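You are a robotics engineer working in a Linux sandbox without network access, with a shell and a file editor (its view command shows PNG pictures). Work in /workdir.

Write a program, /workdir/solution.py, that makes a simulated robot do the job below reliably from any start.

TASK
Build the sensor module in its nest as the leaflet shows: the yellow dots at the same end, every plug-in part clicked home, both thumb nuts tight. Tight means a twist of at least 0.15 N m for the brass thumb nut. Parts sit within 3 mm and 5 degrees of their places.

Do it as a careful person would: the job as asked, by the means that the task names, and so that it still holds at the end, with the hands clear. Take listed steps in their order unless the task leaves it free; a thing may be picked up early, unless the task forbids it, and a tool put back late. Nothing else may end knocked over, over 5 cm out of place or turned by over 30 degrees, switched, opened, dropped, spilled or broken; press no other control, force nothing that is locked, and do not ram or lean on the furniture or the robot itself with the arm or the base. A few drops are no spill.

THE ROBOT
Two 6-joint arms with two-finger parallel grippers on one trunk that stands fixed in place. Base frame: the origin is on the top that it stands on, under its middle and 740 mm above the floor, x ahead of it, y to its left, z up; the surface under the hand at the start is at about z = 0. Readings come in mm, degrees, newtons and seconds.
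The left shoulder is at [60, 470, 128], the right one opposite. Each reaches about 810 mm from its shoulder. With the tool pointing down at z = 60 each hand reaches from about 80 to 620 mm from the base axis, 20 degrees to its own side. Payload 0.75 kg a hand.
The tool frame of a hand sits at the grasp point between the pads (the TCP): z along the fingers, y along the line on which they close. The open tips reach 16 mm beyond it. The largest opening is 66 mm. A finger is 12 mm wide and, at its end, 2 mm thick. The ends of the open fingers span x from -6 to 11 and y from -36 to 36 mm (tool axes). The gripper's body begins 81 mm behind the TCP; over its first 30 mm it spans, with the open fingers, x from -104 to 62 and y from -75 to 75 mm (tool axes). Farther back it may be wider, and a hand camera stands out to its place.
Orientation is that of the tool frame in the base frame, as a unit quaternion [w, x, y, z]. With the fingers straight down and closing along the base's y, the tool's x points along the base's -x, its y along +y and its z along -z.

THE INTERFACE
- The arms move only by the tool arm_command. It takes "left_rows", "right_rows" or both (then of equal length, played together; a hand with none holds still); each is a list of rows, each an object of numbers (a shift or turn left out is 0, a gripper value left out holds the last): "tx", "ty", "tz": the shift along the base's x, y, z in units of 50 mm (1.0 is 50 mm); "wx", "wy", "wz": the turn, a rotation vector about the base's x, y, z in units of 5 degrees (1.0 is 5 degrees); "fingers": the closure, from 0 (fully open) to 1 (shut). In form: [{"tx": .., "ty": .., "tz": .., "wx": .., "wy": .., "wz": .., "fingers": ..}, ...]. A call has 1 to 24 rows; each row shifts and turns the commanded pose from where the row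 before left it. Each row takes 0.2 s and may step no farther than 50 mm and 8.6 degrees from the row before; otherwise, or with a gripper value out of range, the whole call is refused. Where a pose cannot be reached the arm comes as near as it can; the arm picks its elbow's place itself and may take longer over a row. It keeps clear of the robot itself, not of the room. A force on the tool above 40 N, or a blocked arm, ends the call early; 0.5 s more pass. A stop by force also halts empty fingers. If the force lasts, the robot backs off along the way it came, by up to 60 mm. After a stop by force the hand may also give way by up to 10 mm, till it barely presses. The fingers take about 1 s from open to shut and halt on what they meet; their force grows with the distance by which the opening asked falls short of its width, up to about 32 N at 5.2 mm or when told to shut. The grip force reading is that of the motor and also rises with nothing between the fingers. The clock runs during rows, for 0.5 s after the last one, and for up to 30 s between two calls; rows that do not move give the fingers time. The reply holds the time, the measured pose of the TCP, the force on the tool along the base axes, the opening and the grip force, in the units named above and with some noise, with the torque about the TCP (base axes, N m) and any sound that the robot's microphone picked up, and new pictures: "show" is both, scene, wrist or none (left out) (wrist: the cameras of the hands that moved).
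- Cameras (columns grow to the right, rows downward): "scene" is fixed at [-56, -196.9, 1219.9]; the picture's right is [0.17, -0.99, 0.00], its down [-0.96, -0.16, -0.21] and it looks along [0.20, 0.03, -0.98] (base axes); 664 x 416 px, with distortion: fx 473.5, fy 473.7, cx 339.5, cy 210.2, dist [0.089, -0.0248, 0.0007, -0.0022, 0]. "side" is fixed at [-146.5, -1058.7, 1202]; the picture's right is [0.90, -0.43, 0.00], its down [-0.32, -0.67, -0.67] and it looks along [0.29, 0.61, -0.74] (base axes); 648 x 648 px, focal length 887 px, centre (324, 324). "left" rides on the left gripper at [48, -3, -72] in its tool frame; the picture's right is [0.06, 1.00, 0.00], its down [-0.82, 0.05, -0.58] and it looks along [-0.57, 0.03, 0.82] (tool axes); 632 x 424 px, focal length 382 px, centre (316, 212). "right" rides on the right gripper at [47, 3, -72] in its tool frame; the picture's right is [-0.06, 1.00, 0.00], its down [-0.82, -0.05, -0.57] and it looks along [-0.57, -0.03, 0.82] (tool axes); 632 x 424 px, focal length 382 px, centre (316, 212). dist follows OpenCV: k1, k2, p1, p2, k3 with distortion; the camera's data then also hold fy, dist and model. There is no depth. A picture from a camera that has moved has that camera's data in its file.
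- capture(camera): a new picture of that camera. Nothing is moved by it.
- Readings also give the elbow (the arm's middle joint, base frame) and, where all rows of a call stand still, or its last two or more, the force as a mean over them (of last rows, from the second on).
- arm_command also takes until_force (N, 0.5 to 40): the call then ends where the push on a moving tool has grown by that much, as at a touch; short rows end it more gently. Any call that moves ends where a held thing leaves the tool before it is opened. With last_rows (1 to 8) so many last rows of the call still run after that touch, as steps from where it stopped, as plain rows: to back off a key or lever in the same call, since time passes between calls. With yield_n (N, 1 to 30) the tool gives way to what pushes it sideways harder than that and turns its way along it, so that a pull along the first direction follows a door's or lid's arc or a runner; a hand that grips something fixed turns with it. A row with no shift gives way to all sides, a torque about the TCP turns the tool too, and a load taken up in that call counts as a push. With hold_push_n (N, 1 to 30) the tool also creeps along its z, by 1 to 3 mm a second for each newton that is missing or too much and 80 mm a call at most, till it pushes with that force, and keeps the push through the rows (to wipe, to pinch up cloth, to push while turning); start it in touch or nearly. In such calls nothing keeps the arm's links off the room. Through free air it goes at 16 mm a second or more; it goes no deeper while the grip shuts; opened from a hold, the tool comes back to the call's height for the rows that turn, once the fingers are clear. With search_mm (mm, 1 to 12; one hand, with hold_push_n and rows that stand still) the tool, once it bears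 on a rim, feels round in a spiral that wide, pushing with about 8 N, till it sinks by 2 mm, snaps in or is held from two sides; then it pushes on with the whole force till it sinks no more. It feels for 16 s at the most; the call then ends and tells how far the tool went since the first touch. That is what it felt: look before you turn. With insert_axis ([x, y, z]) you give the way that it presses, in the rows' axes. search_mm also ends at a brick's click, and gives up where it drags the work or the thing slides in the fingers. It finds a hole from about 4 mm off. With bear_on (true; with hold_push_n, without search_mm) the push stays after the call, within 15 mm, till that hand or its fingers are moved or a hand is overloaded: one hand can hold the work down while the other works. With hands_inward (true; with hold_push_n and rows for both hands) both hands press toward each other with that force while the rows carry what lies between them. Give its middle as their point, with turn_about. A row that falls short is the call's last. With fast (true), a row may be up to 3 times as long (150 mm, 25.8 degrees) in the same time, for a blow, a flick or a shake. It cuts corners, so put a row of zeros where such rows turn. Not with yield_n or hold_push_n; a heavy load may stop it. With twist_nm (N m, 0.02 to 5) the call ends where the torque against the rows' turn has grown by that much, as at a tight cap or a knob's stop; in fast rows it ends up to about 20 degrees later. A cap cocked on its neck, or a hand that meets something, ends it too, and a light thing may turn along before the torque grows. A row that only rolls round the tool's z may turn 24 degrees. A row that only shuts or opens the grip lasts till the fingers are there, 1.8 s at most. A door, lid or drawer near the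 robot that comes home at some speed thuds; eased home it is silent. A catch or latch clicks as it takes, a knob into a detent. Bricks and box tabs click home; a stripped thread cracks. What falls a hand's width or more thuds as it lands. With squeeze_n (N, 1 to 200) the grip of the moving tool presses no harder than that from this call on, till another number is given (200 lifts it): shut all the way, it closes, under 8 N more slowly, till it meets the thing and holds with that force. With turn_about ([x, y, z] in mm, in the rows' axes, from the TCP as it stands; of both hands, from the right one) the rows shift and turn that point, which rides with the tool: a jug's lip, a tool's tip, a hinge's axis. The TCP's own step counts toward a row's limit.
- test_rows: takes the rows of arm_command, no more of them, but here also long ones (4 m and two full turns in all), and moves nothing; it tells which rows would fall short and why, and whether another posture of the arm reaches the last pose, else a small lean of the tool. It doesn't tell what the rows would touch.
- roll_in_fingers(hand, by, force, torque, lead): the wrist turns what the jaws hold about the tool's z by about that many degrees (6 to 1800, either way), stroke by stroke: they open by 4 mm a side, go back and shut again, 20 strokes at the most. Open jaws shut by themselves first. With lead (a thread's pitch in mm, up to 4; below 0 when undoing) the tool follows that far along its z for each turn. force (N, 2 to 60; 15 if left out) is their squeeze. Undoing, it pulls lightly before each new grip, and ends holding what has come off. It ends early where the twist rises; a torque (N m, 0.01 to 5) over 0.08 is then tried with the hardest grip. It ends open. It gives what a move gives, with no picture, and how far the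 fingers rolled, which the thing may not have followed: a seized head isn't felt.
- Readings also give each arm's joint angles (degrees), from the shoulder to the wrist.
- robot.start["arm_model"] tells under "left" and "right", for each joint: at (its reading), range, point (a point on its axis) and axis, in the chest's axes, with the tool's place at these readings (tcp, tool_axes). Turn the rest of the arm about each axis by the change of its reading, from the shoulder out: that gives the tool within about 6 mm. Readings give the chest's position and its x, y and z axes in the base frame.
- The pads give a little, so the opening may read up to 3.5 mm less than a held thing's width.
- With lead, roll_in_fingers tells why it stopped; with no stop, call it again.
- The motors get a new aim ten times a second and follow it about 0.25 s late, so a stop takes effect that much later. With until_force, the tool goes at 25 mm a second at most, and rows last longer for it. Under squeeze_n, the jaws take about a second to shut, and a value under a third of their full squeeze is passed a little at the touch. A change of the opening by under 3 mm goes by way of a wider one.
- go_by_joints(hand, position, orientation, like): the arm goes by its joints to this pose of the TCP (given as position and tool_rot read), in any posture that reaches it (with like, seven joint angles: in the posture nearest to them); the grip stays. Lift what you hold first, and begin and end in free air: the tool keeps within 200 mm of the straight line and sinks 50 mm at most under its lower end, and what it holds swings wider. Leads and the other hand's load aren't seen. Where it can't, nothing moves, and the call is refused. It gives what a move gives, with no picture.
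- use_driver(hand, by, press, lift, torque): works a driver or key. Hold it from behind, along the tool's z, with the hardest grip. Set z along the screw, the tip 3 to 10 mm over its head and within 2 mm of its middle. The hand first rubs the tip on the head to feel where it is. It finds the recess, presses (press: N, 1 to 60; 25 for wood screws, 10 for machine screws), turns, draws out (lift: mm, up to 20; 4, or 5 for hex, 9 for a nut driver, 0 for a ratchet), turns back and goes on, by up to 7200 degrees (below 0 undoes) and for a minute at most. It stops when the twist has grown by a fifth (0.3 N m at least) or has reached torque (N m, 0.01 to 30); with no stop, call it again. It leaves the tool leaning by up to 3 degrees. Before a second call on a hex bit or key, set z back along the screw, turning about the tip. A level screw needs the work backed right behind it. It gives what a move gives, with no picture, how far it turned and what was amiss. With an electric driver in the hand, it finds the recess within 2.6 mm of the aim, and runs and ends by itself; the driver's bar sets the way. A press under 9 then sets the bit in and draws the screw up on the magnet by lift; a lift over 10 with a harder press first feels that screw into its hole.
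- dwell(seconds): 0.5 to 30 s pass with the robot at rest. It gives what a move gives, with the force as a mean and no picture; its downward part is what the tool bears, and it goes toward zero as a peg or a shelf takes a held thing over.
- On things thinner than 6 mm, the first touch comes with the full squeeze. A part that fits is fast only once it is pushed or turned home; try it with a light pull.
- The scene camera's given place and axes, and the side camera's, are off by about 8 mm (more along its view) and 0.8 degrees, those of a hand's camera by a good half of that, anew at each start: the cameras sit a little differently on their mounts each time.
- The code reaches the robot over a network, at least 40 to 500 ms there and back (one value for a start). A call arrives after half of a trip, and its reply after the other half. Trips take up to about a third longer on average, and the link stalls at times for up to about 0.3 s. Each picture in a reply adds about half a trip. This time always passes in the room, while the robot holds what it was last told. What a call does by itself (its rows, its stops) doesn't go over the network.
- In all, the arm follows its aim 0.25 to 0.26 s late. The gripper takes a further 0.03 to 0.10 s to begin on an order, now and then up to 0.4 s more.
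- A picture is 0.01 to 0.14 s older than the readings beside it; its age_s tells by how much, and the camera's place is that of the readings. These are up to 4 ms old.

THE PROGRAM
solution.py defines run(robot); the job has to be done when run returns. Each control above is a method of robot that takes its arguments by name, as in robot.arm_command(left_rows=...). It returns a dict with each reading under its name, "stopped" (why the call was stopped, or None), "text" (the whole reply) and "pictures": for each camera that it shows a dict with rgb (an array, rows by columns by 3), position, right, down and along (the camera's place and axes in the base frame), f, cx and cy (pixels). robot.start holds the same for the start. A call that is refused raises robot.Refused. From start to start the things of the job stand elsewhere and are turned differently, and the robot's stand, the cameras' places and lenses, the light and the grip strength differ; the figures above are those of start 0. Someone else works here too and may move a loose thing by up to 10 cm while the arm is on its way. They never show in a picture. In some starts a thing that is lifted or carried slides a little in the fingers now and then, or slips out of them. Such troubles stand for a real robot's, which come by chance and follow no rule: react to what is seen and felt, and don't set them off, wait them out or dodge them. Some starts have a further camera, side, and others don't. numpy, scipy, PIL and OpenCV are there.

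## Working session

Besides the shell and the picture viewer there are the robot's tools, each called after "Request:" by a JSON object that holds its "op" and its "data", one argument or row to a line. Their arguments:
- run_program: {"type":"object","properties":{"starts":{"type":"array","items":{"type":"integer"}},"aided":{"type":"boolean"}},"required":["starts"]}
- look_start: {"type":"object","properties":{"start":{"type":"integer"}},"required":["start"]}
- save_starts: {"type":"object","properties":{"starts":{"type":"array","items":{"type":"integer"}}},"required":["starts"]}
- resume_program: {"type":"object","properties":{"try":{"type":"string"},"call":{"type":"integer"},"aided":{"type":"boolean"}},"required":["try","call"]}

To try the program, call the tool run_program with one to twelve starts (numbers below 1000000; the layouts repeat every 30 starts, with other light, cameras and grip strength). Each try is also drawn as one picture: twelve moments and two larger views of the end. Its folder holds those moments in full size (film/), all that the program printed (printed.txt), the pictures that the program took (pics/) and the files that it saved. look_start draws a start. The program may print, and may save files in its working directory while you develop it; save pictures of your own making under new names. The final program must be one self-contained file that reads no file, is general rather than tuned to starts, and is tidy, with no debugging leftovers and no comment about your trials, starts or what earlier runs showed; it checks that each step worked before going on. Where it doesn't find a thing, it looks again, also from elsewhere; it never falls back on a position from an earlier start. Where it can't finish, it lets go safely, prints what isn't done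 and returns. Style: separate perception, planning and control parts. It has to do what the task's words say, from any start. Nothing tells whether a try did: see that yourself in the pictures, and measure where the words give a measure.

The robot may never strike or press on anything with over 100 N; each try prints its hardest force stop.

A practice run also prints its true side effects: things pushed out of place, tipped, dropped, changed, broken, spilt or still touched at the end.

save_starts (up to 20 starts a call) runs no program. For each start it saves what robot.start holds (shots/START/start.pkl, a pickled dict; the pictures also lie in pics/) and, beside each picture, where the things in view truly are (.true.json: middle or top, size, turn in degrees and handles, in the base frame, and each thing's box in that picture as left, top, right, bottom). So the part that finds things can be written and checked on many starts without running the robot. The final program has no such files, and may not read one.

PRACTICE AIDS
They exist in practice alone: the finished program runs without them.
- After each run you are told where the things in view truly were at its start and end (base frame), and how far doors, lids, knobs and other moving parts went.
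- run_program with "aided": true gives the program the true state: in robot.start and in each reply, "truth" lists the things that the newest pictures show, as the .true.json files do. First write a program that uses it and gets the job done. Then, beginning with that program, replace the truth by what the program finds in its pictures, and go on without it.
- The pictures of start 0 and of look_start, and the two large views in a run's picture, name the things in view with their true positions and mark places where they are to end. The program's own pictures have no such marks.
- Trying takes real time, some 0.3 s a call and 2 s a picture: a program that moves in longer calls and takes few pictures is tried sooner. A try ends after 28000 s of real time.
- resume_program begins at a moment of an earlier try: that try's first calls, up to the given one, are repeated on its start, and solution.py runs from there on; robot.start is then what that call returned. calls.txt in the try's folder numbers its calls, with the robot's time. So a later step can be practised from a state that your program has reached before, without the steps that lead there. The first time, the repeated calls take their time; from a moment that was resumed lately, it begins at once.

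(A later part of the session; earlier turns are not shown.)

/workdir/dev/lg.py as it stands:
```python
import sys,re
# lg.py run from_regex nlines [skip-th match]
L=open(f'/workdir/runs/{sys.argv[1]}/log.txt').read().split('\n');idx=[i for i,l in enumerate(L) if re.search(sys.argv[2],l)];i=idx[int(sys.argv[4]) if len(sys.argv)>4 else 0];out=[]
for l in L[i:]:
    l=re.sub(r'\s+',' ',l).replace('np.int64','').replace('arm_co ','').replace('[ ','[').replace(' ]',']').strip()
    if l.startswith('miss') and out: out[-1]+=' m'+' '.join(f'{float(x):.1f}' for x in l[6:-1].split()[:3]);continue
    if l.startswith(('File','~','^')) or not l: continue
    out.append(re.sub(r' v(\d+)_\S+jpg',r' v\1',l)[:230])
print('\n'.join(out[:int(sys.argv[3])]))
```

```bash
cd /workdir && cat src/d3_grasps.py src/d2_clearance.py
```

```text
# =============================================================================
# Planning: grasps, and regrasps by way of the bench
# =============================================================================

def endwise(length):
    return [(axis, length, (0, 0, length / 2)) for axis in (Z, -Z)]


NUT_WIDTH = 24.0
FLAT = ("fuse", *CARD_COLOURS)
# for each kind: the axis along which the fingers close, the width there and the point between the pads
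GRIPS = {"board": [(axis, width, (-9.5, 0, PCB + 5.9)) for axis, width in ((Y, 29.0), (-Y, 29.0), (X, 46.6), (-X, 46.6))],
         "cover": [(Y, 57.2, (0, 0, 42))],
         "spacer": [(Y, 12.0, (0, 0, 8.6)), *endwise(SPACER_HEIGHT)],
         "nut": [(Y, NUT_WIDTH, (0, 0, 12)), *endwise(16.0)],
         "plug": [(Y, 28.0, (0, 0, 16)), (X, 13.0, (0, 0, 16)), *endwise(23.0)],
         "relay": [(Y, 28.0, (0, 0, 21)), (X, 13.9, (0, 0, 21)), *endwise(31.0)],
         "fuse": [(Y, 26.0, (0, 0, 17)), (X, 8.7, (0, 0, 17)), *endwise(25.0)],
         **{kind: [(Y, 27.7, (0, 0, 22)), (X, 6.7, (0, 0, 25)), *endwise(31.0)] for kind in CARD_COLOURS}}
ANGLES = np.array([base + more for base in (0, 90, 180, 270) for more in (-48, -30, -20, -10, 0, 10, 20, 30, -42, -36, 36)])
# by how much the fingers may open beyond a part's width, and the cost of that; they have less room between sockets
SPARES, SPARES_BETWEEN_SOCKETS = ((14, 0.0), (7, 0.8)), ((5, 3.0),)
MARGIN_COST = {0: 7.0, 2: 2.5, 4: 1.0, 6: 0.7, 7: 0.4, 11: 0.1, 14: 0.0, 16: 0.0}


@dataclass
class Hold:
    """A way for an arm to hold a part that has a given pose."""
    arm: object
    key: tuple
    tool: np.ndarray
    width: float
    opening: float
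    cost: float


@functools.lru_cache(maxsize=None)
def grasps(kind):
    """All poses of the tool in a part's frame, each with its name and the width that it grips."""
    found = []
    for (number, (axis, width, point)), angle in itertools.product(enumerate(GRIPS[kind]), ANGLES):
        along = turn(axis * angle) @ -(X if axis[2] else Z)
        rotation = np.stack([np.cross(axis, along), axis, along], 1)
        found.append(((number, angle), pose(point - rotation @ PAD, rotation), width))
    return found


def likenesses(kind, frame):
    """The poses of a part that can't be told from this one."""
    if kind == "board":
        return [frame]
    if kind not in ROUND:
        return [frame, frame @ flat_pose(0, 0, 0, 180)]
    level = frame @ flat_pose(0, 0, 0, heading(frame[2, :2]))
    frames = [level @ flat_pose(0, 0, 0, yaw) for yaw in range(0, 360, 20 if abs(frame[2, 2]) > 0.9 else 180)]
    if kind == "spacer":
        frames += [other @ pose(Z * SPACER_HEIGHT, turn(Y * 180)) for other in frames]
    return frames


def nearest_likeness(kind, goal, frame):
    """Of the poses that look like the goal, the one turned most like the frame."""
    best = max(likenesses(kind, goal), key=lambda other: np.sum(other[:3, :3] * frame[:3, :3]))
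    return best @ flat_pose(0, 0, 0, heading(frame[:3, 0] @ best[:3, :3])) if kind in ROUND else best


def pinched(kind, hold, grasp):
    """A part's pose in the tool frame after the closing fingers have centred it."""
    axis, _, point = map(np.array, GRIPS[kind][hold.key[1]])
    across = grasp[1, :3]
    face = across * ([1, 1, 0] if kind in ROUND and not axis[2] else np.abs(axis))
    return pose(apply(grasp, point) * [1, 0, 1], grasp[:3, :3] @ swing(face, across)) @ pose(-point)


def rising(tool):
    """The direction nearest to the vertical in which the open fingers can leave a part."""
    return unit(Z - tool[:3, 1] * tool[2, 1])


def assess(arm, tool, width, spares, terrain):
    """The best opening for a grasp and how awkward that grasp is, or None if it can't be made."""
    postures = []
    for height in (0, 32):
        postures.append(arm.kinematics.solve(shifted(tool, rising(tool) * height)))
        if postures[-1] is None:
            return None
    crowding, options = max(12 - own_room(arm.kinematics, tool), 0), []
    for spare, doubt in spares:
        opening = min(width + spare, OPEN)
        room = terrain.room(tool, width, opening)
        if room >= 0:
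            options.append((MARGIN_COST[room] + doubt, opening))
        if room >= 7:
            break
    if not options or crowding > 26:
        return None
    cost, opening = min(options)
    strain = max(1 - min(map(arm.kinematics.room, postures)) / 12, 0) + max(48 - postures[0][2], 0) / 15
    return opening, cost + 2 * strain + (crowding / 5) ** 2 + (angle_between(tool[:3, 2], -Z) / 25) ** 2


def seating_cost(arm, tool, thing):
    """What makes a hold poor for putting a part in: a stretched arm, a slanting view, a nut seen from the module."""
    sight = -tool[:3, :3] @ arm.mount[:3, 3]
    turned_away = thing.kind == "nut" and (1 + unit(sight[:2]) @ thing.frame[:2, 0])
    stretch = max(50 - arm.kinematics.solve(tool)[2], 0)
    return stretch / 4 + max(angle_between(sight, -Z) - 55, 0) / 3 + turned_away


def settled(tool, width, terrain):
    """A grasp raised just so far that the fingertips stay off what the part rests on."""
    tips = apply(tool, finger_points(width, width + 7))
    tips = tips[tips[:, 2] < tips[:, 2].min() + 6]
    return shifted(tool, Z * np.clip((terrain.heights(tips)[0] + 1.0 - tips[:, 2]).max(), 0, 50))


def holds(arms, thing, terrain, seated=False):
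    """The best hold of each arm for each grasp of a part; when seated, only grasps that can put it in."""
    most_tilt = 32 if seated and thing.kind not in FLAT else 51
    best = {}
    for frame in likenesses(thing.kind, thing.frame):
        for name, grasp, width in grasps(thing.kind):
            tool = frame @ grasp
            if -tool[2, 2] < np.cos(np.radians(most_tilt)) or abs(tool[2, 1]) > 0.7 or (seated and not grasp[1, 1]):
                continue
            raised = settled(tool, width, terrain)
            lift = raised[2, 3] - tool[2, 3]
            if lift > (1.0 if seated else 6.0 if thing.kind in ROUND else 5.0):
                continue
            spares = SPARES_BETWEEN_SOCKETS if thing.kind == "board" and not grasp[1, 1] else SPARES
            for arm in arms:
                verdict, key = assess(arm, raised, width, spares, terrain), (arm.side, *name)
                if verdict:
                    cost = verdict[1] + 0.1 * lift + 2 * abs(grasp[2, 1]) + (seating_cost(arm, raised, thing) if seated else 0)
                    if key not in best or cost < best[key].cost:
                        best[key] = Hold(arm, key, raised, width, verdict[0], cost)
    return best


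def screwing_pose(arms, nut, outward):
    """An arm and the upright pose of its tool from which it can turn a seated nut both ways."""
    options = []
    for arm, yaw in itertools.product(arms, (0, 180)):
        tool = pose(nut * [1, 1, 0] + Z * (NUT_SEAT + 24.5), turn(Z * (heading(outward) + yaw)) @ turn(X * 180))
        joints = arm.kinematics.solve(tool)
        if joints is not None and abs(joints[5]) < 135:
            options.append((yaw / 180 + 2 * max(1 - arm.kinematics.room(joints) / 12, 0) + 0.5 * arms.index(arm), arm, tool))
    if not options:
        raise Setback("no hand can turn the nut")
    return min(options, key=lambda option: option[0])[1:]


def link(takes, gives):
    """The cheapest pair of holds with the same grasp: cost, hold to take and hold to give."""
    pairs = [(takes[key].cost + gives[key].cost, takes[key], gives[key]) for key in takes if key in gives]
    return min(pairs, key=lambda pair: pair[0], default=(np.inf, None, None))


@dataclass
class Move:
    """One carry of a part: how it is taken, how it is let go, and its pose then."""
    take: Hold
    give: Hold
    goal: np.ndarray
    final: bool


def plan_move(arms, kind, takes, seat, terrain, spots, straight=True):
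    """The next carry on a part's way to its seat: straight there, or to the bench for a better grasp."""
    seats = holds(arms, Thing(kind, seat), terrain, seated=True)
    cost, take, give = link(takes, seats) if straight else (np.inf, None, None)
    plans = [(cost, Move(take, give, seat, True))]
    stages = []
    turns = [entry for entry in resting_turns(kind) if entry[2] < 3]
    for level, rests in enumerate((turns[:1], turns[1:]) if kind not in LARGE else (turns[:1],)):
        if min(plan[0] for plan in plans) < 5 + 14 * level + 4 * (kind == "fuse"):
            break
        for (rotation, period, _), spot in itertools.product(rests, spots):
            for yaw in range(0, 360 if kind == "board" else period, 30):
                frame = resting(kind, turn(Z * yaw) @ rotation, *spot, 0.0)
                if terrain.heights(spanned(Thing(kind, frame)))[3].max() == 0:
                    gives = holds(arms, Thing(kind, frame), terrain)
                    stages.append((link(gives, seats)[0] + 4, gives, frame))
        useful = sorted(stages, key=lambda stage: stage[0])[:30]
        for rest, gives, frame in stages:
            rest = min([rest] + [link(gives, onward)[0] + 4 + later for later, onward, _ in useful])
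            cost, take, give = link(takes, gives)
            plans.append((cost + (rest if straight else min(rest, 50)), Move(take, give, frame, False)))
    for cost, move in sorted(plans, key=lambda plan: plan[0])[:12]:
        if np.isfinite(cost) and passable(move, kind, terrain):
            return move
    raise Setback(f"no grasp brings the {kind} to its place")


def passable(move, kind, terrain):
    """Whether there is a free way for a carry."""
    kinematics, load = move.take.arm.kinematics, apply(inverse(move.give.tool), spanned(Thing(kind, move.goal)))
    with contextlib.suppress(Setback):
        return bool(route(kinematics, *(overhead(kinematics, hold.tool, load) for hold in (move.take, move.give)), terrain, load))
    return False


def spanned(thing):
    """Points all over a thing's underside."""
    low, high = thing.solid.low, thing.solid.high
    return np.vstack([thing.corners, apply(thing.frame, face_points(low, [high[0], *low[1:]], [low[0], high[1], low[2]], 8))])


def free_spots(bench, terrain, count=4):
    """Bare places on the bench, with the most room around them, that lie apart from each other."""
    step = int(Mosaic.CELL)
    bare = ndimage.binary_closing(bench.bare, np.ones((3, 3))) & (terrain.layers[0, ::step, ::step] == 0)
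    room = ndimage.distance_transform_edt(bare) * step
    places = np.stack(np.indices(room.shape), -1) * step + AREA_LOW
    reaches = np.array([np.linalg.norm(places - shoulder[:2], axis=2) for shoulder in bench.shoulders])
    room[(reaches.min(0) < 250) | (reaches.min(0) > 540) | (places[..., 0] < 60) | (places[..., 0] > 480)] = 0
    spots = []
    for number in range(count):
        liking = np.minimum(room, 70) - 0.02 * np.abs(reaches.min(0) - 380)
        liking -= 0.5 * (reaches.max(0) - 560).clip(0) if number < 2 else 0.1 * (reaches[0] - 480).clip(0)
        cell = np.unravel_index(np.where(room > 28, liking, -np.inf).argmax(), room.shape)
        if room[cell] > 28:
            spots.append(places[cell])
            room[np.linalg.norm(places - places[cell], axis=2) < 110] = 0
    return spots


@dataclass
class Seat:
    """Where a part belongs: its pose on the thing that takes it, and how far above that they first meet.

    For a nut it also counts the strokes made so far, and how often its twist has stopped the hand.
    """
    kind: str
    on: str
    frame: np.ndarray
    entry: float
    strokes: int = 0
    stops: int = 0


def leaflet_steps():
    """The seats in the leaflet's order; of two like parts, the one that is harder to get at comes first."""
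    sockets = {kind: [Seat(kind, "board", pose((x, 0, SOCKET_TOP - NOSE)), NOSE) for other, x, *_ in SOCKETS if other == kind]
               for kind, *_ in SOCKETS}
    return [*(Seat("spacer", "housing", pose((x, y, HOUSING_TOP)), POST_TOP - HOUSING_TOP) for x, y in POSTS),
            Seat("board", "housing", pose(Z * (HOUSING_TOP + SPACER_HEIGHT)), POST_TOP - HOUSING_TOP - SPACER_HEIGHT),
            *(sockets[kind][0] for kind in (*CARD_COLOURS, "relay")), *sockets["fuse"][::-1], *sockets["plug"],
            Seat("cover", "housing", pose(Z * HOUSING_TOP), STUD_TOP - HOUSING_TOP),
            *(Seat("nut", "module", flat_pose(x, 0, THREAD_TOP, 180 * (x < 0)), STUD_TOP - THREAD_TOP) for x in STUDS)]
# =============================================================================
# Planning: room for the hand
# =============================================================================

def face_points(a, b, c, gap):
    """A grid of points on the parallelogram with the corner a and its neighbours b and c."""
    a, b, c = np.array([a, b, c], float)
    u, v = (np.linspace(0, 1, int(norm(end - a) / gap) + 2) for end in (b, c))
    return (a + u[:, None, None] * (b - a) + v[:, None] * (c - a)).reshape(-1, 3)


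PASSING_HEIGHT = 105.0
BODY_POINTS = np.concatenate([
    face_points((-104, -32, -86), (-104, 32, -86), (-30, -32, -84), 15),
    face_points((-104, -32, -110), (-104, 32, -110), (-100, -32, -135), 20),
    face_points((-30, -76, -81), (-30, 76, -81), (36, -76, -81), 20),
    face_points((61, -18, -62), (61, 18, -62), (34, -18, -81), 12),
    face_points((70, -18, -78), (70, 18, -78), (60, -18, -108), 14),
    face_points((-45, -45, -200), (-45, 45, -200), (45, -45, -200), 45)])
CORE_POINTS = np.array(list(itertools.product((-15, 15), (-46, -23, 0, 23, 46), (-39, -115))))


@functools.lru_cache(maxsize=None)
def finger_points(width, opening):
    """Points on the fingers in all places between two openings, in the tool frame."""
    points = []
    for side, back in itertools.product((1, -1), (0, 3, 7, 12, 18, 26, 36, 50, 66)):
        inner, outer = finger_corners(width, side, back), finger_corners(opening, side, back)
        points.append(face_points(inner[0], inner[2], outer[1], 3.5 + back / 6))
    return np.concatenate(points)


class Terrain:
    """How high things stand over each square millimetre, as they are and widened by some margins."""

    MARGINS = (0, 2, 4, 7, 11, 16)
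    TALL = 255

    def __init__(self, things, unknown=None):
        heights = np.zeros((AREA_HIGH - AREA_LOW).astype(int), np.uint8)
        hulls = [apply(thing.frame, hull) for thing in things for hull in thing.solid.hulls]
        for hull in sorted(hulls, key=lambda hull: hull[:, 2].max()):
            corners = np.round(4 * (hull[:, :2] - AREA_LOW)[:, ::-1]).astype(np.int32)
            cv2.fillConvexPoly(heights, cv2.convexHull(corners), round(min(hull[:, 2].max(), self.TALL)), shift=2)
        if unknown is not None:
            heights = np.maximum(heights, cv2.resize(unknown, heights.shape[::-1], interpolation=cv2.INTER_NEAREST))
        layers = [heights]
        for more in np.diff(self.MARGINS):
            layers.append(cv2.dilate(layers[-1], cv2.getStructuringElement(cv2.MORPH_ELLIPSE, (2 * more + 1,) * 2)))
        self.layers = np.array(layers)

    def heights(self, points):
        """The heights under points, one row for each margin."""
        cells = (points[:, :2] - AREA_LOW + 0.5).astype(int).clip(0, np.array(self.layers.shape[1:]) - 1)
        heights = self.layers[:, cells[:, 0], cells[:, 1]].astype(float)
        heights[heights == self.TALL] = np.inf
        return heights

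    def margin(self, points):
        """The widest margin by which all the points clear everything; below zero if they don't."""
        clear = int((self.heights(points) <= points[:, 2]).all(1).sum())
        return self.MARGINS[clear - 1] if clear else -1

    def room(self, tool, width, opening):
        """The margin that the hand has at a pose."""
        body = self.margin(apply(tool, BODY_POINTS) - 6 * Z) - 4
        return min(self.margin(apply(tool, finger_points(width, opening))), 2 * body)


def arm_points(kinematics, joints, carried):
    """Points on the underside of the forearm, the hand and what it carries."""
    elbow, wrist, _, tool = kinematics.chain(joints)
    fingers = finger_points(OPEN, OPEN)[::6]
    return np.vstack([np.linspace(elbow, wrist, 10) - 40 * Z, apply(tool, np.vstack([BODY_POINTS, fingers, carried]))])


def leeway(kinematics, joints, terrain, carried):
    """The margin that the arm and its load have in a posture."""
    load = apply(kinematics.forward(joints), carried) - kinematics.shoulder
    if (np.hypot(load[:, 0], load[:, 1]) < 105).any():
        return -1
    return terrain.margin(arm_points(kinematics, joints, carried) - 10 * Z)


def own_room(kinematics, tool):
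    """About how far the gripper's body is from meeting the arm's own base."""
    points = apply(tool, CORE_POINTS) - kinematics.shoulder
    return np.hypot(points[:, 0], points[:, 1]).min() - 126


def drawn_back(kinematics, joints, radius, height):
    """A posture with the same waist and roll, but with the hand upright, high and no farther out than `radius`."""
    reach = np.clip(norm((kinematics.forward(joints)[:3, 3] - kinematics.shoulder)[:2]), min(radius, 300), radius)
    posture = kinematics.solve(pose(kinematics.shoulder * [1, 1, 0] + [reach, 0, height], tool_down()))
    posture[[0, 5]] = joints[[0, 5]]
    return posture


def route(kinematics, begin, end, terrain, carried):
    """A path of joint angles between two raised postures that keeps clear of everything: straight, drawn back or round the front."""
    @functools.lru_cache(maxsize=None)
    def margin(first, last):
        count = int(np.abs(np.subtract(last, first)) @ [0.5, 0.5, 0.5, 0.2, 0.2, 0.2]) + 2
        return min(leeway(kinematics, joints, terrain, carried) for joints in np.linspace(first, last, count + 1)[1:])

    def paths():
        yield [end]
        for radius, height in ((480, 180), (380, 200), (300, 230), (220, 280)):
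            first, last = (drawn_back(kinematics, joints, radius, height) for joints in (begin, end))
            yield from ([last, end], [first, end], [first, last, end])
            for roll in (begin[5], end[5], -90.0, 90.0):
                yield [first, np.r_[first[:5], roll], np.r_[last[:5], roll], last, end]
        for angle in (12, 24):
            first, last = (np.r_[joints[0] - np.clip(joints[0], -angle, angle), joints[1:]] for joints in (begin, end))
            yield from ([last, end], [first, end], [first, last, end])

    most = min(leeway(kinematics, joints, terrain, carried) for joints in (begin, end))
    for needed in (min(most, 11), min(most, 2)):
        for path in paths():
            if all(margin(tuple(a), tuple(b)) >= max(needed, 0) for a, b in zip([begin, *path], path)):
                return path
    raise Setback("there is no free way for the hand")


def overhead(kinematics, tool, carried, least=0.0):
    """A posture above a pose: so high that the fingers and their load pass over the module, if that can be reached."""
    lowest = apply(tool, np.vstack([finger_points(OPEN, OPEN), carried]))[:, 2].min()
    for lift in np.linspace(max(PASSING_HEIGHT - lowest, least), 0, 12):
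        joints = kinematics.solve(shifted(tool, Z * lift), reserve=0.3 * (lift > 0))
        if joints is not None:
            return joints
    raise Setback(f"{tool[:3, 3].round()} is out of reach")


def viewpoint(arm, target, distance, terrain, spin=None, azimuth=None, carried=np.zeros((0, 3))):
    """A posture from which the hand's camera looks steeply at a place, or None.

    `spin` is the roll that the wrist should have, `azimuth` the direction in which the camera should look.
    """
    kinematics, options = arm.kinematics, []
    sight = unit([-0.4, 0, 1])
    bearing = heading(target - kinematics.shoulder)
    for roll, lean in itertools.product(range(-150, 180, 30), range(-30, 60, 10)):
        rotation = tool_down(bearing, lean) @ turn(Z * roll)
        tool = pose(target - rotation @ (arm.mount[:3, 3] + distance * sight), rotation)
        slant, joints = angle_between(rotation @ sight, -Z), kinematics.solve(tool)
        if joints is not None and slant < 42:
            cost = (abs(slant - 24) / 10) ** 2 + abs(lean) / 30
            cost += np.abs(joints - arm.joints)[3:].max() / 60 if spin is None else abs(roll - spin) / 20
            cost += 0 if azimuth is None else abs(wrapped(heading(rotation @ sight) - azimuth)) / 15
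            options.append((cost, joints))
    for _, joints in sorted(options, key=lambda option: option[0]):
        if terrain.margin(arm_points(kinematics, joints, carried) - 20 * Z) >= 16:
            return joints
    return None
```

```bash
cd /workdir && cat src/c5_parts.py src/c5b_held.py src/c6_bench.py; cat dev/t60.py dev/off.py dev/drive.py
```

```text
# =============================================================================
# Perception: the small parts
# =============================================================================

KINDS_OF_COLOUR = {"red": ("red card",), "blue": ("blue card",), "green": ("plug",),
                   "warm": ("fuse", "nut", "yellow card"), "white": ("spacer", "relay")}
ROUND = ("spacer", "nut")
FAN = np.array([[np.cos(a), np.sin(a)] for a in np.radians(np.arange(0, 360, 15))]).T


def resting_turns(kind):
    """The ways in which a part can rest, the steadiest first: its turn, its period in yaw, and the rarity."""
    upright, side, end, head = np.eye(3), turn(Y * 90), turn(X * 90), turn(Y * 180)
    if kind == "spacer":
        return [(upright, 15, 0), (side, 180, 1)]
    if kind == "nut":
        return [(upright, 15, 0), (side, 360, 2), (turn(Y * 51), 360, 2)]
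    if kind == "fuse":
        return [(side, 360, 0), (upright, 180, 5), (end, 360, 5), (head, 180, 5)]
    if kind in CARD_COLOURS:
        return [(side, 360, 1), (upright, 180, 0), (end, 360, 3), (head, 180, 3)]
    return [(upright, 180, 0), (side, 360, 1), (end, 360, 1), (head, 180, 3)]


def resting(kind, rotation, x, y, floor):
    """The pose of a part with its middle over a place and its lowest corner on a floor."""
    solid = SHAPES[kind]
    middle = rotation @ solid.middle
    return pose((x - middle[0], y - middle[1], floor - (solid.corners @ rotation[2]).min()), rotation)


def floor_under(point, things):
    return TRAY_TOP if any(t.kind == "tray" and t.distance([*point[:2], 4])[0] < 0 for t in things) else 0.0


@dataclass
class Blob:
    colour: str
    pixels: np.ndarray
    place: np.ndarray
    floor: float
    range: float


def find_blobs(view, large):
    """Patches of a part's colour and size that none of the large things accounts for."""
    masks, blobs = colour_masks(view.smooth), []
    for colour in KINDS_OF_COLOUR:
        mask = cv2.morphologyEx((masks[colour] & ~view.hidden).astype(np.uint8), cv2.MORPH_OPEN, np.ones((2, 2), np.uint8))
        count, labels, stats, centres = cv2.connectedComponentsWithStats(
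            cv2.morphologyEx(mask, cv2.MORPH_CLOSE, np.ones((5, 5), np.uint8)))
        for label in np.flatnonzero(stats[1:, 4] >= 12) + 1:
            floor = floor_under(view.at_height(centres[label], 18.0), large)
            place = view.at_height(centres[label], floor + 10.0)
            scale = view.depth(place) / view.focal
            if not (50 < stats[label, 4] * scale ** 2 < 1900 and stats[label, 2:4].max() * scale < 62):
                continue
            pixels = np.argwhere(labels == label)[:, ::-1]
            if colour == "white" and np.percentile(view.smooth[pixels[:, 1], pixels[:, 0], 0], 90) < 128:
                continue
            hiding = [thing for thing in large if thing.kind not in ("tray", "arm base")]
            covered = cast(hiding, view.eye, view.rays(pixels[::len(pixels) // 30 + 1]))[3] >= 0
            ring = np.round(view.project(place * [1, 1, 0] + 36 * np.c_[FAN.T, 0 * FAN[0]])).astype(int)
            ring = ring[view.sees(ring)]
            ring = ring[cast(large, view.eye, view.rays(ring))[3] < 0]
            if covered.mean() < 0.6 and (floor > 0 or masks["bench"][ring[:, 1], ring[:, 0]].sum() >= 0.4 * len(ring)):
                whole = view.sees(pixels[:, None] + 2 * CUBE[::2, :2]).all()
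                slant = max(angle_between(view.eye - place, Z) - 35, 0)
                blobs.append(Blob(colour, pixels, place, floor, norm(view.eye - place) + 10 * slant + 500 * (not whole)))
    return blobs


def guesses(view, blob, kind):
    """For each way of resting, the poses whose coloured outline is most like the blob: misfit, rarity and thing."""
    solid = SHAPES[kind]
    coloured = np.concatenate([hull for hull, piece in zip(solid.hulls, solid.pieces)
                               if piece.colour == solid.pieces[0].colour])
    extents = (blob.pixels @ FAN).max(0) + 0.5
    for rotation, period, rarity in resting_turns(kind):
        ranked = []
        for yaw in range(0, period, 15):
            frame = resting(kind, turn(Z * yaw) @ rotation, *blob.place[:2], blob.floor)
            misses = extents - (view.project(apply(frame, coloured)) @ FAN).max(0)
            shift = FAN @ misses * 2 / len(misses)
            middle = apply(frame, solid.middle)
            frame = shifted(frame, view.at_height(view.project(middle) + shift, middle[2]) - middle)
            ranked.append((np.std(misses - shift @ FAN) + 0.3 * abs(misses.mean()), yaw, frame))
        ranked.sort(key=lambda entry: entry[0])
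        taken = []
        for miss, yaw, frame in ranked:
            if len(taken) < max(period // 90, 1) and all(abs(wrapped(yaw - other, period)) > 50 for other in taken):
                taken.append(yaw)
                yield miss * view.depth(blob.place) / view.focal, rarity, Thing(kind, frame)


def unlikeness(view, thing, others, pixels):
    """How badly the picture agrees at these pixels with the thing being there; each face has its own shading."""
    _, colour, gloss, owner = cast([thing, *others], view.eye, view.rays(pixels))
    steps = contrast(view.smooth[pixels[:, 1], pixels[:, 0]], colour)
    faces = np.unique((colour / 12).round() @ [1, 32, 1024], return_inverse=True)[1]
    means = np.stack([np.bincount(faces, step) for step in steps.T], 1) / np.bincount(faces)[:, None]
    leeway = np.where(owner[:, None] == 0, [0.35, 0.3, 0.2, 0.45], [0.25, 0.1, 0.1, 0.1])
    leeway[gloss, 0] = 0.7
    steps -= 0.9 * means[faces].clip(-leeway, leeway)
    return float((np.linalg.norm(steps, axis=1) - 0.08).clip(0, 0.6).mean())


def surroundings(view, middle, radius):
    size = radius * view.focal / view.depth(middle)
    steps = np.linspace(-size, size, 36)
    grid = np.stack(np.meshgrid(steps, steps), -1).reshape(-1, 2)
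    pixels = np.round(grid[np.hypot(*grid.T) <= size] + view.project(middle)).astype(int)
    return pixels[view.sees(pixels)]


RESTING, LEANING = (4, 4, 0.7, 0.7, 0.7, 10), (4, 4, 4, 7, 7, 5)


def which_way_up(view, nut):
    """The pose of a nut that seems to stand upright: on its head, its dark bore shows higher above its rim."""
    heights = np.arange(10, 28, 0.5)
    discs = 2.7 * np.c_[FAN.T, 0 * FAN[0]] + heights[:, None, None] * Z
    brightness = view.colours(view.project(apply(nut.frame, discs)))[..., :2].mean((1, 2))
    if heights[brightness.argmin()] < 18.7:
        return nut.frame
    frame = nut.frame @ pose(Z * 16, turn(Y * 180))
    rim = apply(frame, Z * 11)
    return shifted(frame, view.at_height(view.project(apply(nut.frame, Z * 11)), rim[2]) - rim)


def identify(view, blob, others, kinds=None, tries=10):
    """The part that a blob most likely is, in its likeliest pose."""
    options = sorted((guess for kind in kinds or KINDS_OF_COLOUR[blob.colour] for guess in guesses(view, blob, kind)),
                     key=lambda guess: guess[0] + 0.3 * guess[1])
    others = overlapping(view, options[0][2], others, 30)
    pixels = surroundings(view, blob.place, norm(options[0][2].solid.high - options[0][2].solid.low) / 2 + 1)
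    results = []
    for miss, rarity, thing in options[:tries]:
        if miss < 2 * options[0][0] + 1.5:
            fit = fit_thing(view, thing, RESTING, others, reaches=(6, 4))
            thing = Thing(thing.kind, fit.frame)
            thing.doubt = unlikeness(view, thing, others, pixels) + 0.08 * (1 - fit.support) + 0.01 * rarity
            thing.seen_from = blob.range
            results.append(thing)
    thing = min(results, key=lambda thing: thing.doubt)
    if thing.kind == "nut" and thing.frame[2, 2] > 0.9:
        thing.frame = which_way_up(view, thing)
    return thing


def refit(view, thing, others):
    """A part's exact pose in a near view: resting as it was, or leaning if the picture says so."""
    flat = fit_thing(view, thing, RESTING, others, reaches=(18, 9, 5, 4))
    leaning = fit_thing(view, thing.at(flat.frame), LEANING, others, reaches=(10, 6, 4))
    if leaning.support < flat.support + 0.04 or angle_between(leaning.frame[2, :3], flat.frame[2, :3]) < 3:
        return flat
    sight = thing.middle - view.eye
    sunk = thing.corners[:, 2].min() - thing.at(leaning.frame).corners[:, 2].min()
    leaning.frame = shifted(leaning.frame, sight * max(sunk, 0) / sight[2])
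    return leaning
# =============================================================================
# Perception: the part in the fingers
# =============================================================================

HELD_FAST, SLID = (0.8, 0.3, 0.7, 0.5, 0.8, 0.6), (4.0, 0.4, 4.0, 2.0, 10.0, 4.0)


def edge_strength(view):
    """How strong the edges across the rows and across the columns are, whichever side is the brighter."""
    logs = np.log(cv2.GaussianBlur(view.rgb.astype(np.float32), (0, 0), 1.0) + 20)
    return np.stack([np.linalg.norm(slope, axis=2).clip(0, 0.06) for slope in np.gradient(logs, axis=(0, 1))], -1)


class Imprint:
    """The look of a small held part, by which a later picture tells whether it has moved in the fingers."""

    SLIDES = np.array([(x, 0, z) for x in np.arange(-4, 4.1, 0.5) for z in np.arange(-4, 9.1, 1.0)])
    TURNS = np.arange(-42, 43, 3)

    def __init__(self, shot, thing):
        view = shot.grip_view()
        corners = view.project(thing.corners)
        columns, rows = (np.arange(int(low) - 4, int(high) + 5) for low, high in zip(corners.min(0), corners.max(0)))
        pixels = np.stack(np.meshgrid(columns, rows), -1)
        depth = cast([thing], view.eye, view.rays(pixels).reshape(-1, 3))[0].reshape(pixels.shape[:2])
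        gap, nearest = ndimage.distance_transform_edt(np.isinf(depth), return_indices=True)
        chosen = np.random.default_rng(0).permutation(np.argwhere((gap <= 3) & view.sees(pixels)))[:1200]
        pixels, depth = pixels[tuple(chosen.T)], depth[tuple(nearest)][tuple(chosen.T)]
        self.points = apply(inverse(shot.tool), view.eye + view.rays(pixels) * depth[:, None])
        strength = edge_strength(view)[pixels[:, 1], pixels[:, 0]]
        self.strength = unit((strength - strength.mean(0)).ravel())

    def follow(self, shot):
        """The part's slide and turn since then, in the tool frame, and how well the picture agrees with that."""
        view = shot.grip_view()
        camera, strength, options = inverse(view.frame) @ shot.tool, edge_strength(view), []
        slides = (self.SLIDES @ camera[:3, :3].T).astype(np.float32)
        lengths = np.linalg.norm(self.SLIDES, axis=1)
        for angle in self.TURNS:
            turned = pose(PAD, turn(Y * angle)) @ pose(-PAD)
            local = apply(camera @ turned, self.points).astype(np.float32) + slides[:, None]
            pixels = local[..., :2] * (view.focal / local[..., 2:]) + view.centre.astype(np.float32)
            now = cv2.remap(strength, pixels.astype(np.float32), None, cv2.INTER_LINEAR)
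            likeness = unit((now - now.mean(1, keepdims=True)).reshape(len(now), -1)) @ self.strength
            liking = likeness - 0.04 * (lengths > 0) - 0.006 * lengths - 0.04 * (angle != 0) - 0.002 * abs(angle)
            best = liking.argmax()
            options.append((liking[best], shifted(turned, self.SLIDES[best]), likeness[best]))
        return max(options, key=lambda option: option[0])[1:]


def fit_in_hand(shot, thing, others):
    """Refines a held thing's pose; with a large one, the picture also tells whether it has slid or turned."""
    pivot, view = shot.tool @ pose(PAD), shot.view() if thing.kind in LARGE else shot.grip_view()
    fast = fit_thing(view, thing, HELD_FAST, others, pivot, (8, 5, 4))
    slid = fit_thing(view, thing, SLID, others, pivot, (24, 12, 6, 4)) if thing.kind in LARGE else fast
    return slid if slid.support > fast.support + 0.07 else fast


def lean_in_socket(view, thing, others):
    """How a plugged-in part is seen to lean: the angle about its own y from the pose that it should have."""
    fit = fit_thing(view, thing, (0.3, 0.3, 0.6, 1.5, 6, 1), others, thing.frame @ pose(Z * NOSE / 2))
    return turn_vector(thing.frame[:3, :3].T @ fit.frame[:3, :3])[1] if fit.support > 0.25 else 0.0
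# =============================================================================
# Perception: what is known of the bench
# =============================================================================

class Bench:
    """The fixtures, the loose things and those that are built in already."""

    def __init__(self, arms):
        self.shoulders = [arm.kinematics.shoulder * [1, 1, 0] for arm in arms]
        self.fixtures = [Thing("mast", np.eye(4))] + [Thing("arm base", pose(place)) for place in self.shoulders]
        self.loose, self.built = [], []
        self.bare = self.clutter = None

    @property
    def things(self):
        return self.fixtures + self.built + self.loose

    @property
    def large(self):
        return self.fixtures + self.built + [thing for thing in self.loose if thing.kind in LARGE]

    def without(self, *some):
        return [thing for thing in self.things if not any(thing is other for other in some)]

    def of_kind(self, kind):
        return [thing for thing in self.loose if thing.kind == kind]

    def built_in(self, kind):
        return next((thing for thing in self.built if thing.kind == kind), None)

    def note_large(self, kind, views):
        """Takes in a large thing, if the views show it."""
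        known = [thing for thing in self.large if thing.kind != kind]
        spread = (15, 15, 8, 8, 8, 5) if kind == "board" else (15, 15, 2, 0.5, 0.5, 5)
        fit, view = find_large(kind, views, known, spread)
        if fit.support > 0.3:
            found = Thing(kind, fit.frame if kind == "board" else levelled(fit.frame))
            self.loose = [thing for thing in self.loose if thing.kind != kind] + [found]

    def note_ground(self, views):
        """Finds the leaflet, the bare parts of the bench and dark things that have no model."""
        ground = Mosaic(views, 0)
        leaflet = find_leaflet(ground, self.large)
        self.fixtures += [leaflet] if leaflet else []
        self.bare = ground.share["bench"] > 0.6
        dark = ground.share["dark"] > 0.7
        for thing in self.large:
            dark[ground.under(thing, 30)] = False
        self.clutter = 16 * ndimage.binary_opening(dark, np.ones((2, 2))).astype(np.uint8)

    def note_parts(self, views):
        """Takes in the small parts that the views show, unless they are known from a better view or are mere details."""
        order = list(KINDS_OF_COLOUR)
        sightings = [(view, blob) for view in views for blob in find_blobs(view, self.large)
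                     if min(norm(blob.place - place) for place in self.shoulders) < 700]
        for view, blob in sorted(sightings, key=lambda pair: (order.index(pair[1].colour), pair[1].range)):
            sight = view.eye + np.outer(view.depth(blob.place) + np.arange(-24, 25, 4), view.rays(blob.pixels.mean(0)))
            near = [thing for thing in self.loose if thing.kind not in LARGE and thing.distance(sight).min() < 6]
            stale = [thing for thing in near if thing.kind in KINDS_OF_COLOUR[blob.colour] and blob.range < 0.8 * thing.seen_from]
            if len(stale) < len(near) and not stale:
                continue
            thing = identify(view, blob, self.without(*stale))
            if thing.doubt < 0.45:
                self.loose = [other for other in self.loose if other not in stale] + [thing]
        detailed = self.of_kind("board") + self.of_kind("cover")
        self.loose = [thing for thing in self.loose
                      if thing.kind in LARGE or not any(other.covers(thing.middle) for other in detailed)]
from rec import *
run,n,kind=sys.argv[1],int(sys.argv[2]),sys.argv[3];near=np.array(eval(sys.argv[4]),float)
m=job(run,n);b=min(m.bench.of_kind(kind),key=lambda t:norm(t.middle[:2]-near));print(fmt(b.frame),b.middle,b.frame[:3,2]);T=m.terrain(b)
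print([(t.kind,t.middle.round(),round(heading(t.frame[:3,0]))) for t in m.bench.things if norm(t.middle[:2]-near)<260])
tk=holds(m.arms,b,T);print('takes',{(k[0][0],k[1],int(k[2])):round(h.cost,1) for k,h in tk.items()})
for a in m.arms:
  k=a.kinematics
  for fi,F in enumerate(likenesses(kind,b.frame)[:2]):
   for name,gr,w in grasps(kind):
    t=F@gr
    if -t[2,2]>.62 and abs(t[2,1])<.7 and k.solve(t,-50) is not None:
        s=settled(t,w,T);print(a.side[0],fi,name[0],int(name[1]),'tilt',round(angle_between(t[:3,2],-Z)),k.solve(t,-50).round(),k.solve(t) is not None,k.solve(shifted(s,Z*32)) is not None,'fingers',T.margin(apply(s,finger_points(w,w+7))),'body',T.margin(apply(s,BODY_POINTS)-6*Z),'lift',(s-t)[2,3].round(1))
from lib import *
import os,re,json
_c=os.getcwd();os.chdir('/tmp');exec(open('/workdir/dev/harness.py').read());os.chdir(_c)
def job(run,n=None):
    ck=sorted(int(f[3:-4]) for f in os.listdir(f'/workdir/runs/{run}') if f.startswith('ck_'));return Un(open(f'/workdir/runs/{run}/ck_{n or ck[-1]}.pkl','rb')).load()
def shots(run,m):
    "call number -> Shot"
    W={int(a):float(b) for a,b in re.findall(r'^#(\d+) .*? w ([\d.]+) F',open(f'/workdir/runs/{run}/log.txt').read(),re.M)};out={}
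    for f in sorted(glob.glob(f'/workdir/runs/{run}/pics/*_left.json')+glob.glob(f'/workdir/runs/{run}/pics/*_right.json')):
        n,side=os.path.basename(f)[:-5].split('_');n=int(n);out[n]=(f,side,W.get(n,66))
    return out
def load(m,entry):
    f,side,w=entry;p=json.load(open(f));p=p.get('camera',p);a=m.arms[side=='right'];p['rgb']=cv2.imread(f[:-5]+'.png')[...,::-1].copy()
    for k,al in (('f','focal'),): 
        if k not in p: p[k]=p[al]
    return Shot(a,p,a.kinematics.solve(camera_frame(p)@inverse(a.given_mount),-5),w)
def _ss(s,d): s.__dict__.update(d);s.solid=d.get('solid') or SHAPES[s.kind]
Thing.__setstate__=_ss
def run(robot):
    S=int(os.getcwd().split('start')[-1]);cfg={};exec(open('/workdir/dev/cfg.py').read(),globals(),cfg)
    if robot.start['clock']>0: m=restore(robot,'/workdir/runs/'+cfg['RESUME'][S]);m.steps=cfg.get('RSTEPS',lambda s,S:s)(m.steps,S);sv=lambda s:None
    else: m=Job(Tap(robot));m.steps=cfg['STEPS'](m.steps,S);sv=Job.survey
    JOB[0]=m;SOFT[0]=S in cfg.get('SOFT',());TILT[0]=cfg.get('TILT',{}).get(S,0);LIMIT[0]=cfg.get('LIMIT',4);Job.survey=lambda s:None
    try:
        sv(m)
        while m.steps:
            try: m.build()
            except LookupError as e:
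                say('SKIP',m.steps[0].kind,e);print('SKIP',m.steps[0].kind,e)
                if m.steps.pop(0).kind in('board','cover'): break
        m.finish();say('DONE',f'real{time.time()-T0:.0f}')
    except Exception as e: say(traceback.format_exc());print(repr(e),'left',[s.kind for s in m.steps])
```

```bash
cd /workdir && python3 dev/lg.py 034_start46 '===== fuse' 14 2>&1 | cut -c1-220; ls runs/034_start46 | head -60; grep -n "=====\|SKIP\|no grasp" runs/034_start46/log.txt | cut -c1-160
```

```text
===== fuse t403 cpu41 real660 rss304
#201 t405.9 l r10 [85.9 74.9 139.6] w 66.0 F [2. -15. 1.]
inspected fuse ('[103.2 53. 4.1] tilt89.9 yaw-19.6', 0.18) was [113. 63. 4.] v057
TRUE [104.0, 62.0, 5.0] tilt 90 yaw 44.0 [0.0, 9.0]
plan left 0 42 final cost4.1+3.8 open40,40 tilt48,42 cpu0.0
#202 t411.9 l r24 [110.5 74.1 119.] w 40.0 F [-0. -2. 1.]
#203 t413.1 l r3 [108.2 75.1 35.] w 40.0 F [1. -2. 6.]
fit refit fuse sup0.76 n143 [0.7 -2.1 -1. 0.5 -0.6 0.7] v058
#204 t414.3 l r2 [108.5 72.8 29.8] w 40.0 F [2. -1. 5.] m1.3 -0.4 1.1
#205 t415.3 l r2 [108.1 73. 29.3] w 40.0 F [4. -4. -0.] m0.9 -0.2 0.6
#206 t416.3 l r2 [107.2 71.6 17.] w 40.0 F [3. -1. 5.] m0.3 -1.5 1.9
#207 t417.2 l r2 [107. 72.2 15.4] w 40.0 F [0. -1. 5.] m0.1 -0.9 0.3
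#208 t418.4 l r1 [107.3 72.2 15.1] w 25.0 F [1. -2. 6.]
#209 t420.1 l r5 [110. 72.8 44.6] w 25.0 F [-2. 0. -10.]
calls.txt
ck_120.pkl
ck_139.pkl
ck_159.pkl
ck_181.pkl
ck_200.pkl
ck_221.pkl
ck_224.pkl
ck_244.pkl
ck_275.pkl
ck_28.pkl
ck_295.pkl
ck_354.pkl
ck_42.pkl
ck_57.pkl
ck_71.pkl
ck_87.pkl
film
film.png
log.txt
pics
printed.txt
shots
solution.py
v001_inspect_spacer.jpg
v002_refit_spacer.jpg
v003_hand_spacer.jpg
v004_sight_housing.jpg
v005_confirm_spacer.jpg
v006_inspect_spacer.jpg
v007_refit_spacer.jpg
v008_hand_spacer.jpg
v009_sight_housing.jpg
v010_confirm_spacer.jpg
v011_inspect_spacer.jpg
v012_refit_spacer.jpg
v013_hand_spacer.jpg
v014_sight_housing.jpg
v015_confirm_spacer.jpg
v016_inspect_spacer.jpg
v017_refit_spacer.jpg
v018_hand_spacer.jpg
v019_sight_housing.jpg
v020_confirm_spacer.jpg
v021_inspect_board.jpg
v022_refit_board.jpg
v023_hand_board.jpg
v024_hand_board.jpg
v025_sight_housing.jpg
v026_refit_board.jpg
v027_hand_board.jpg
v028_hand_board.jpg
v029_confirm_board.jpg
v030_inspect_tray.jpg
v031_inspect_red_card.jpg
v032_refit_red_card.jpg
v033_hand_red_card.jpg
v034_sight_board.jpg
v035_sight_board.jpg
v036_lean_in_socket_red_card.jpg
30:===== spacer t66 cpu14 real102 rss304
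64:===== spacer t96 cpu17 real141 rss304
100:===== spacer t119 cpu20 real176 rss304
134:===== spacer t145 cpu23 real214 rss304
171:===== board t180 cpu26 real267 rss304
234:===== red card t256 cpu30 real380 rss304
279:===== blue card t291 cpu33 real439 rss304
327:===== yellow card t328 cpu36 real515 rss304
378:===== relay t370 cpu39 real601 rss304
423:===== fuse t403 cpu41 real660 rss304
471:===== fuse t441 cpu44 real728 rss304
476:SETBACK no grasp brings the fuse to its place
481:SETBACK no grasp brings the fuse to its place
486:SETBACK no grasp brings the fuse to its place
487:SKIP fuse skip
489:===== plug t452 cpu53 real749 rss304
537:===== plug t490 cpu56 real829 rss304
611:===== cover t546 cpu60 real959 rss304
652:===== nut t594 cpu62 real1013 rss304
742:===== nut t796 cpu65 real1413 rss304
```

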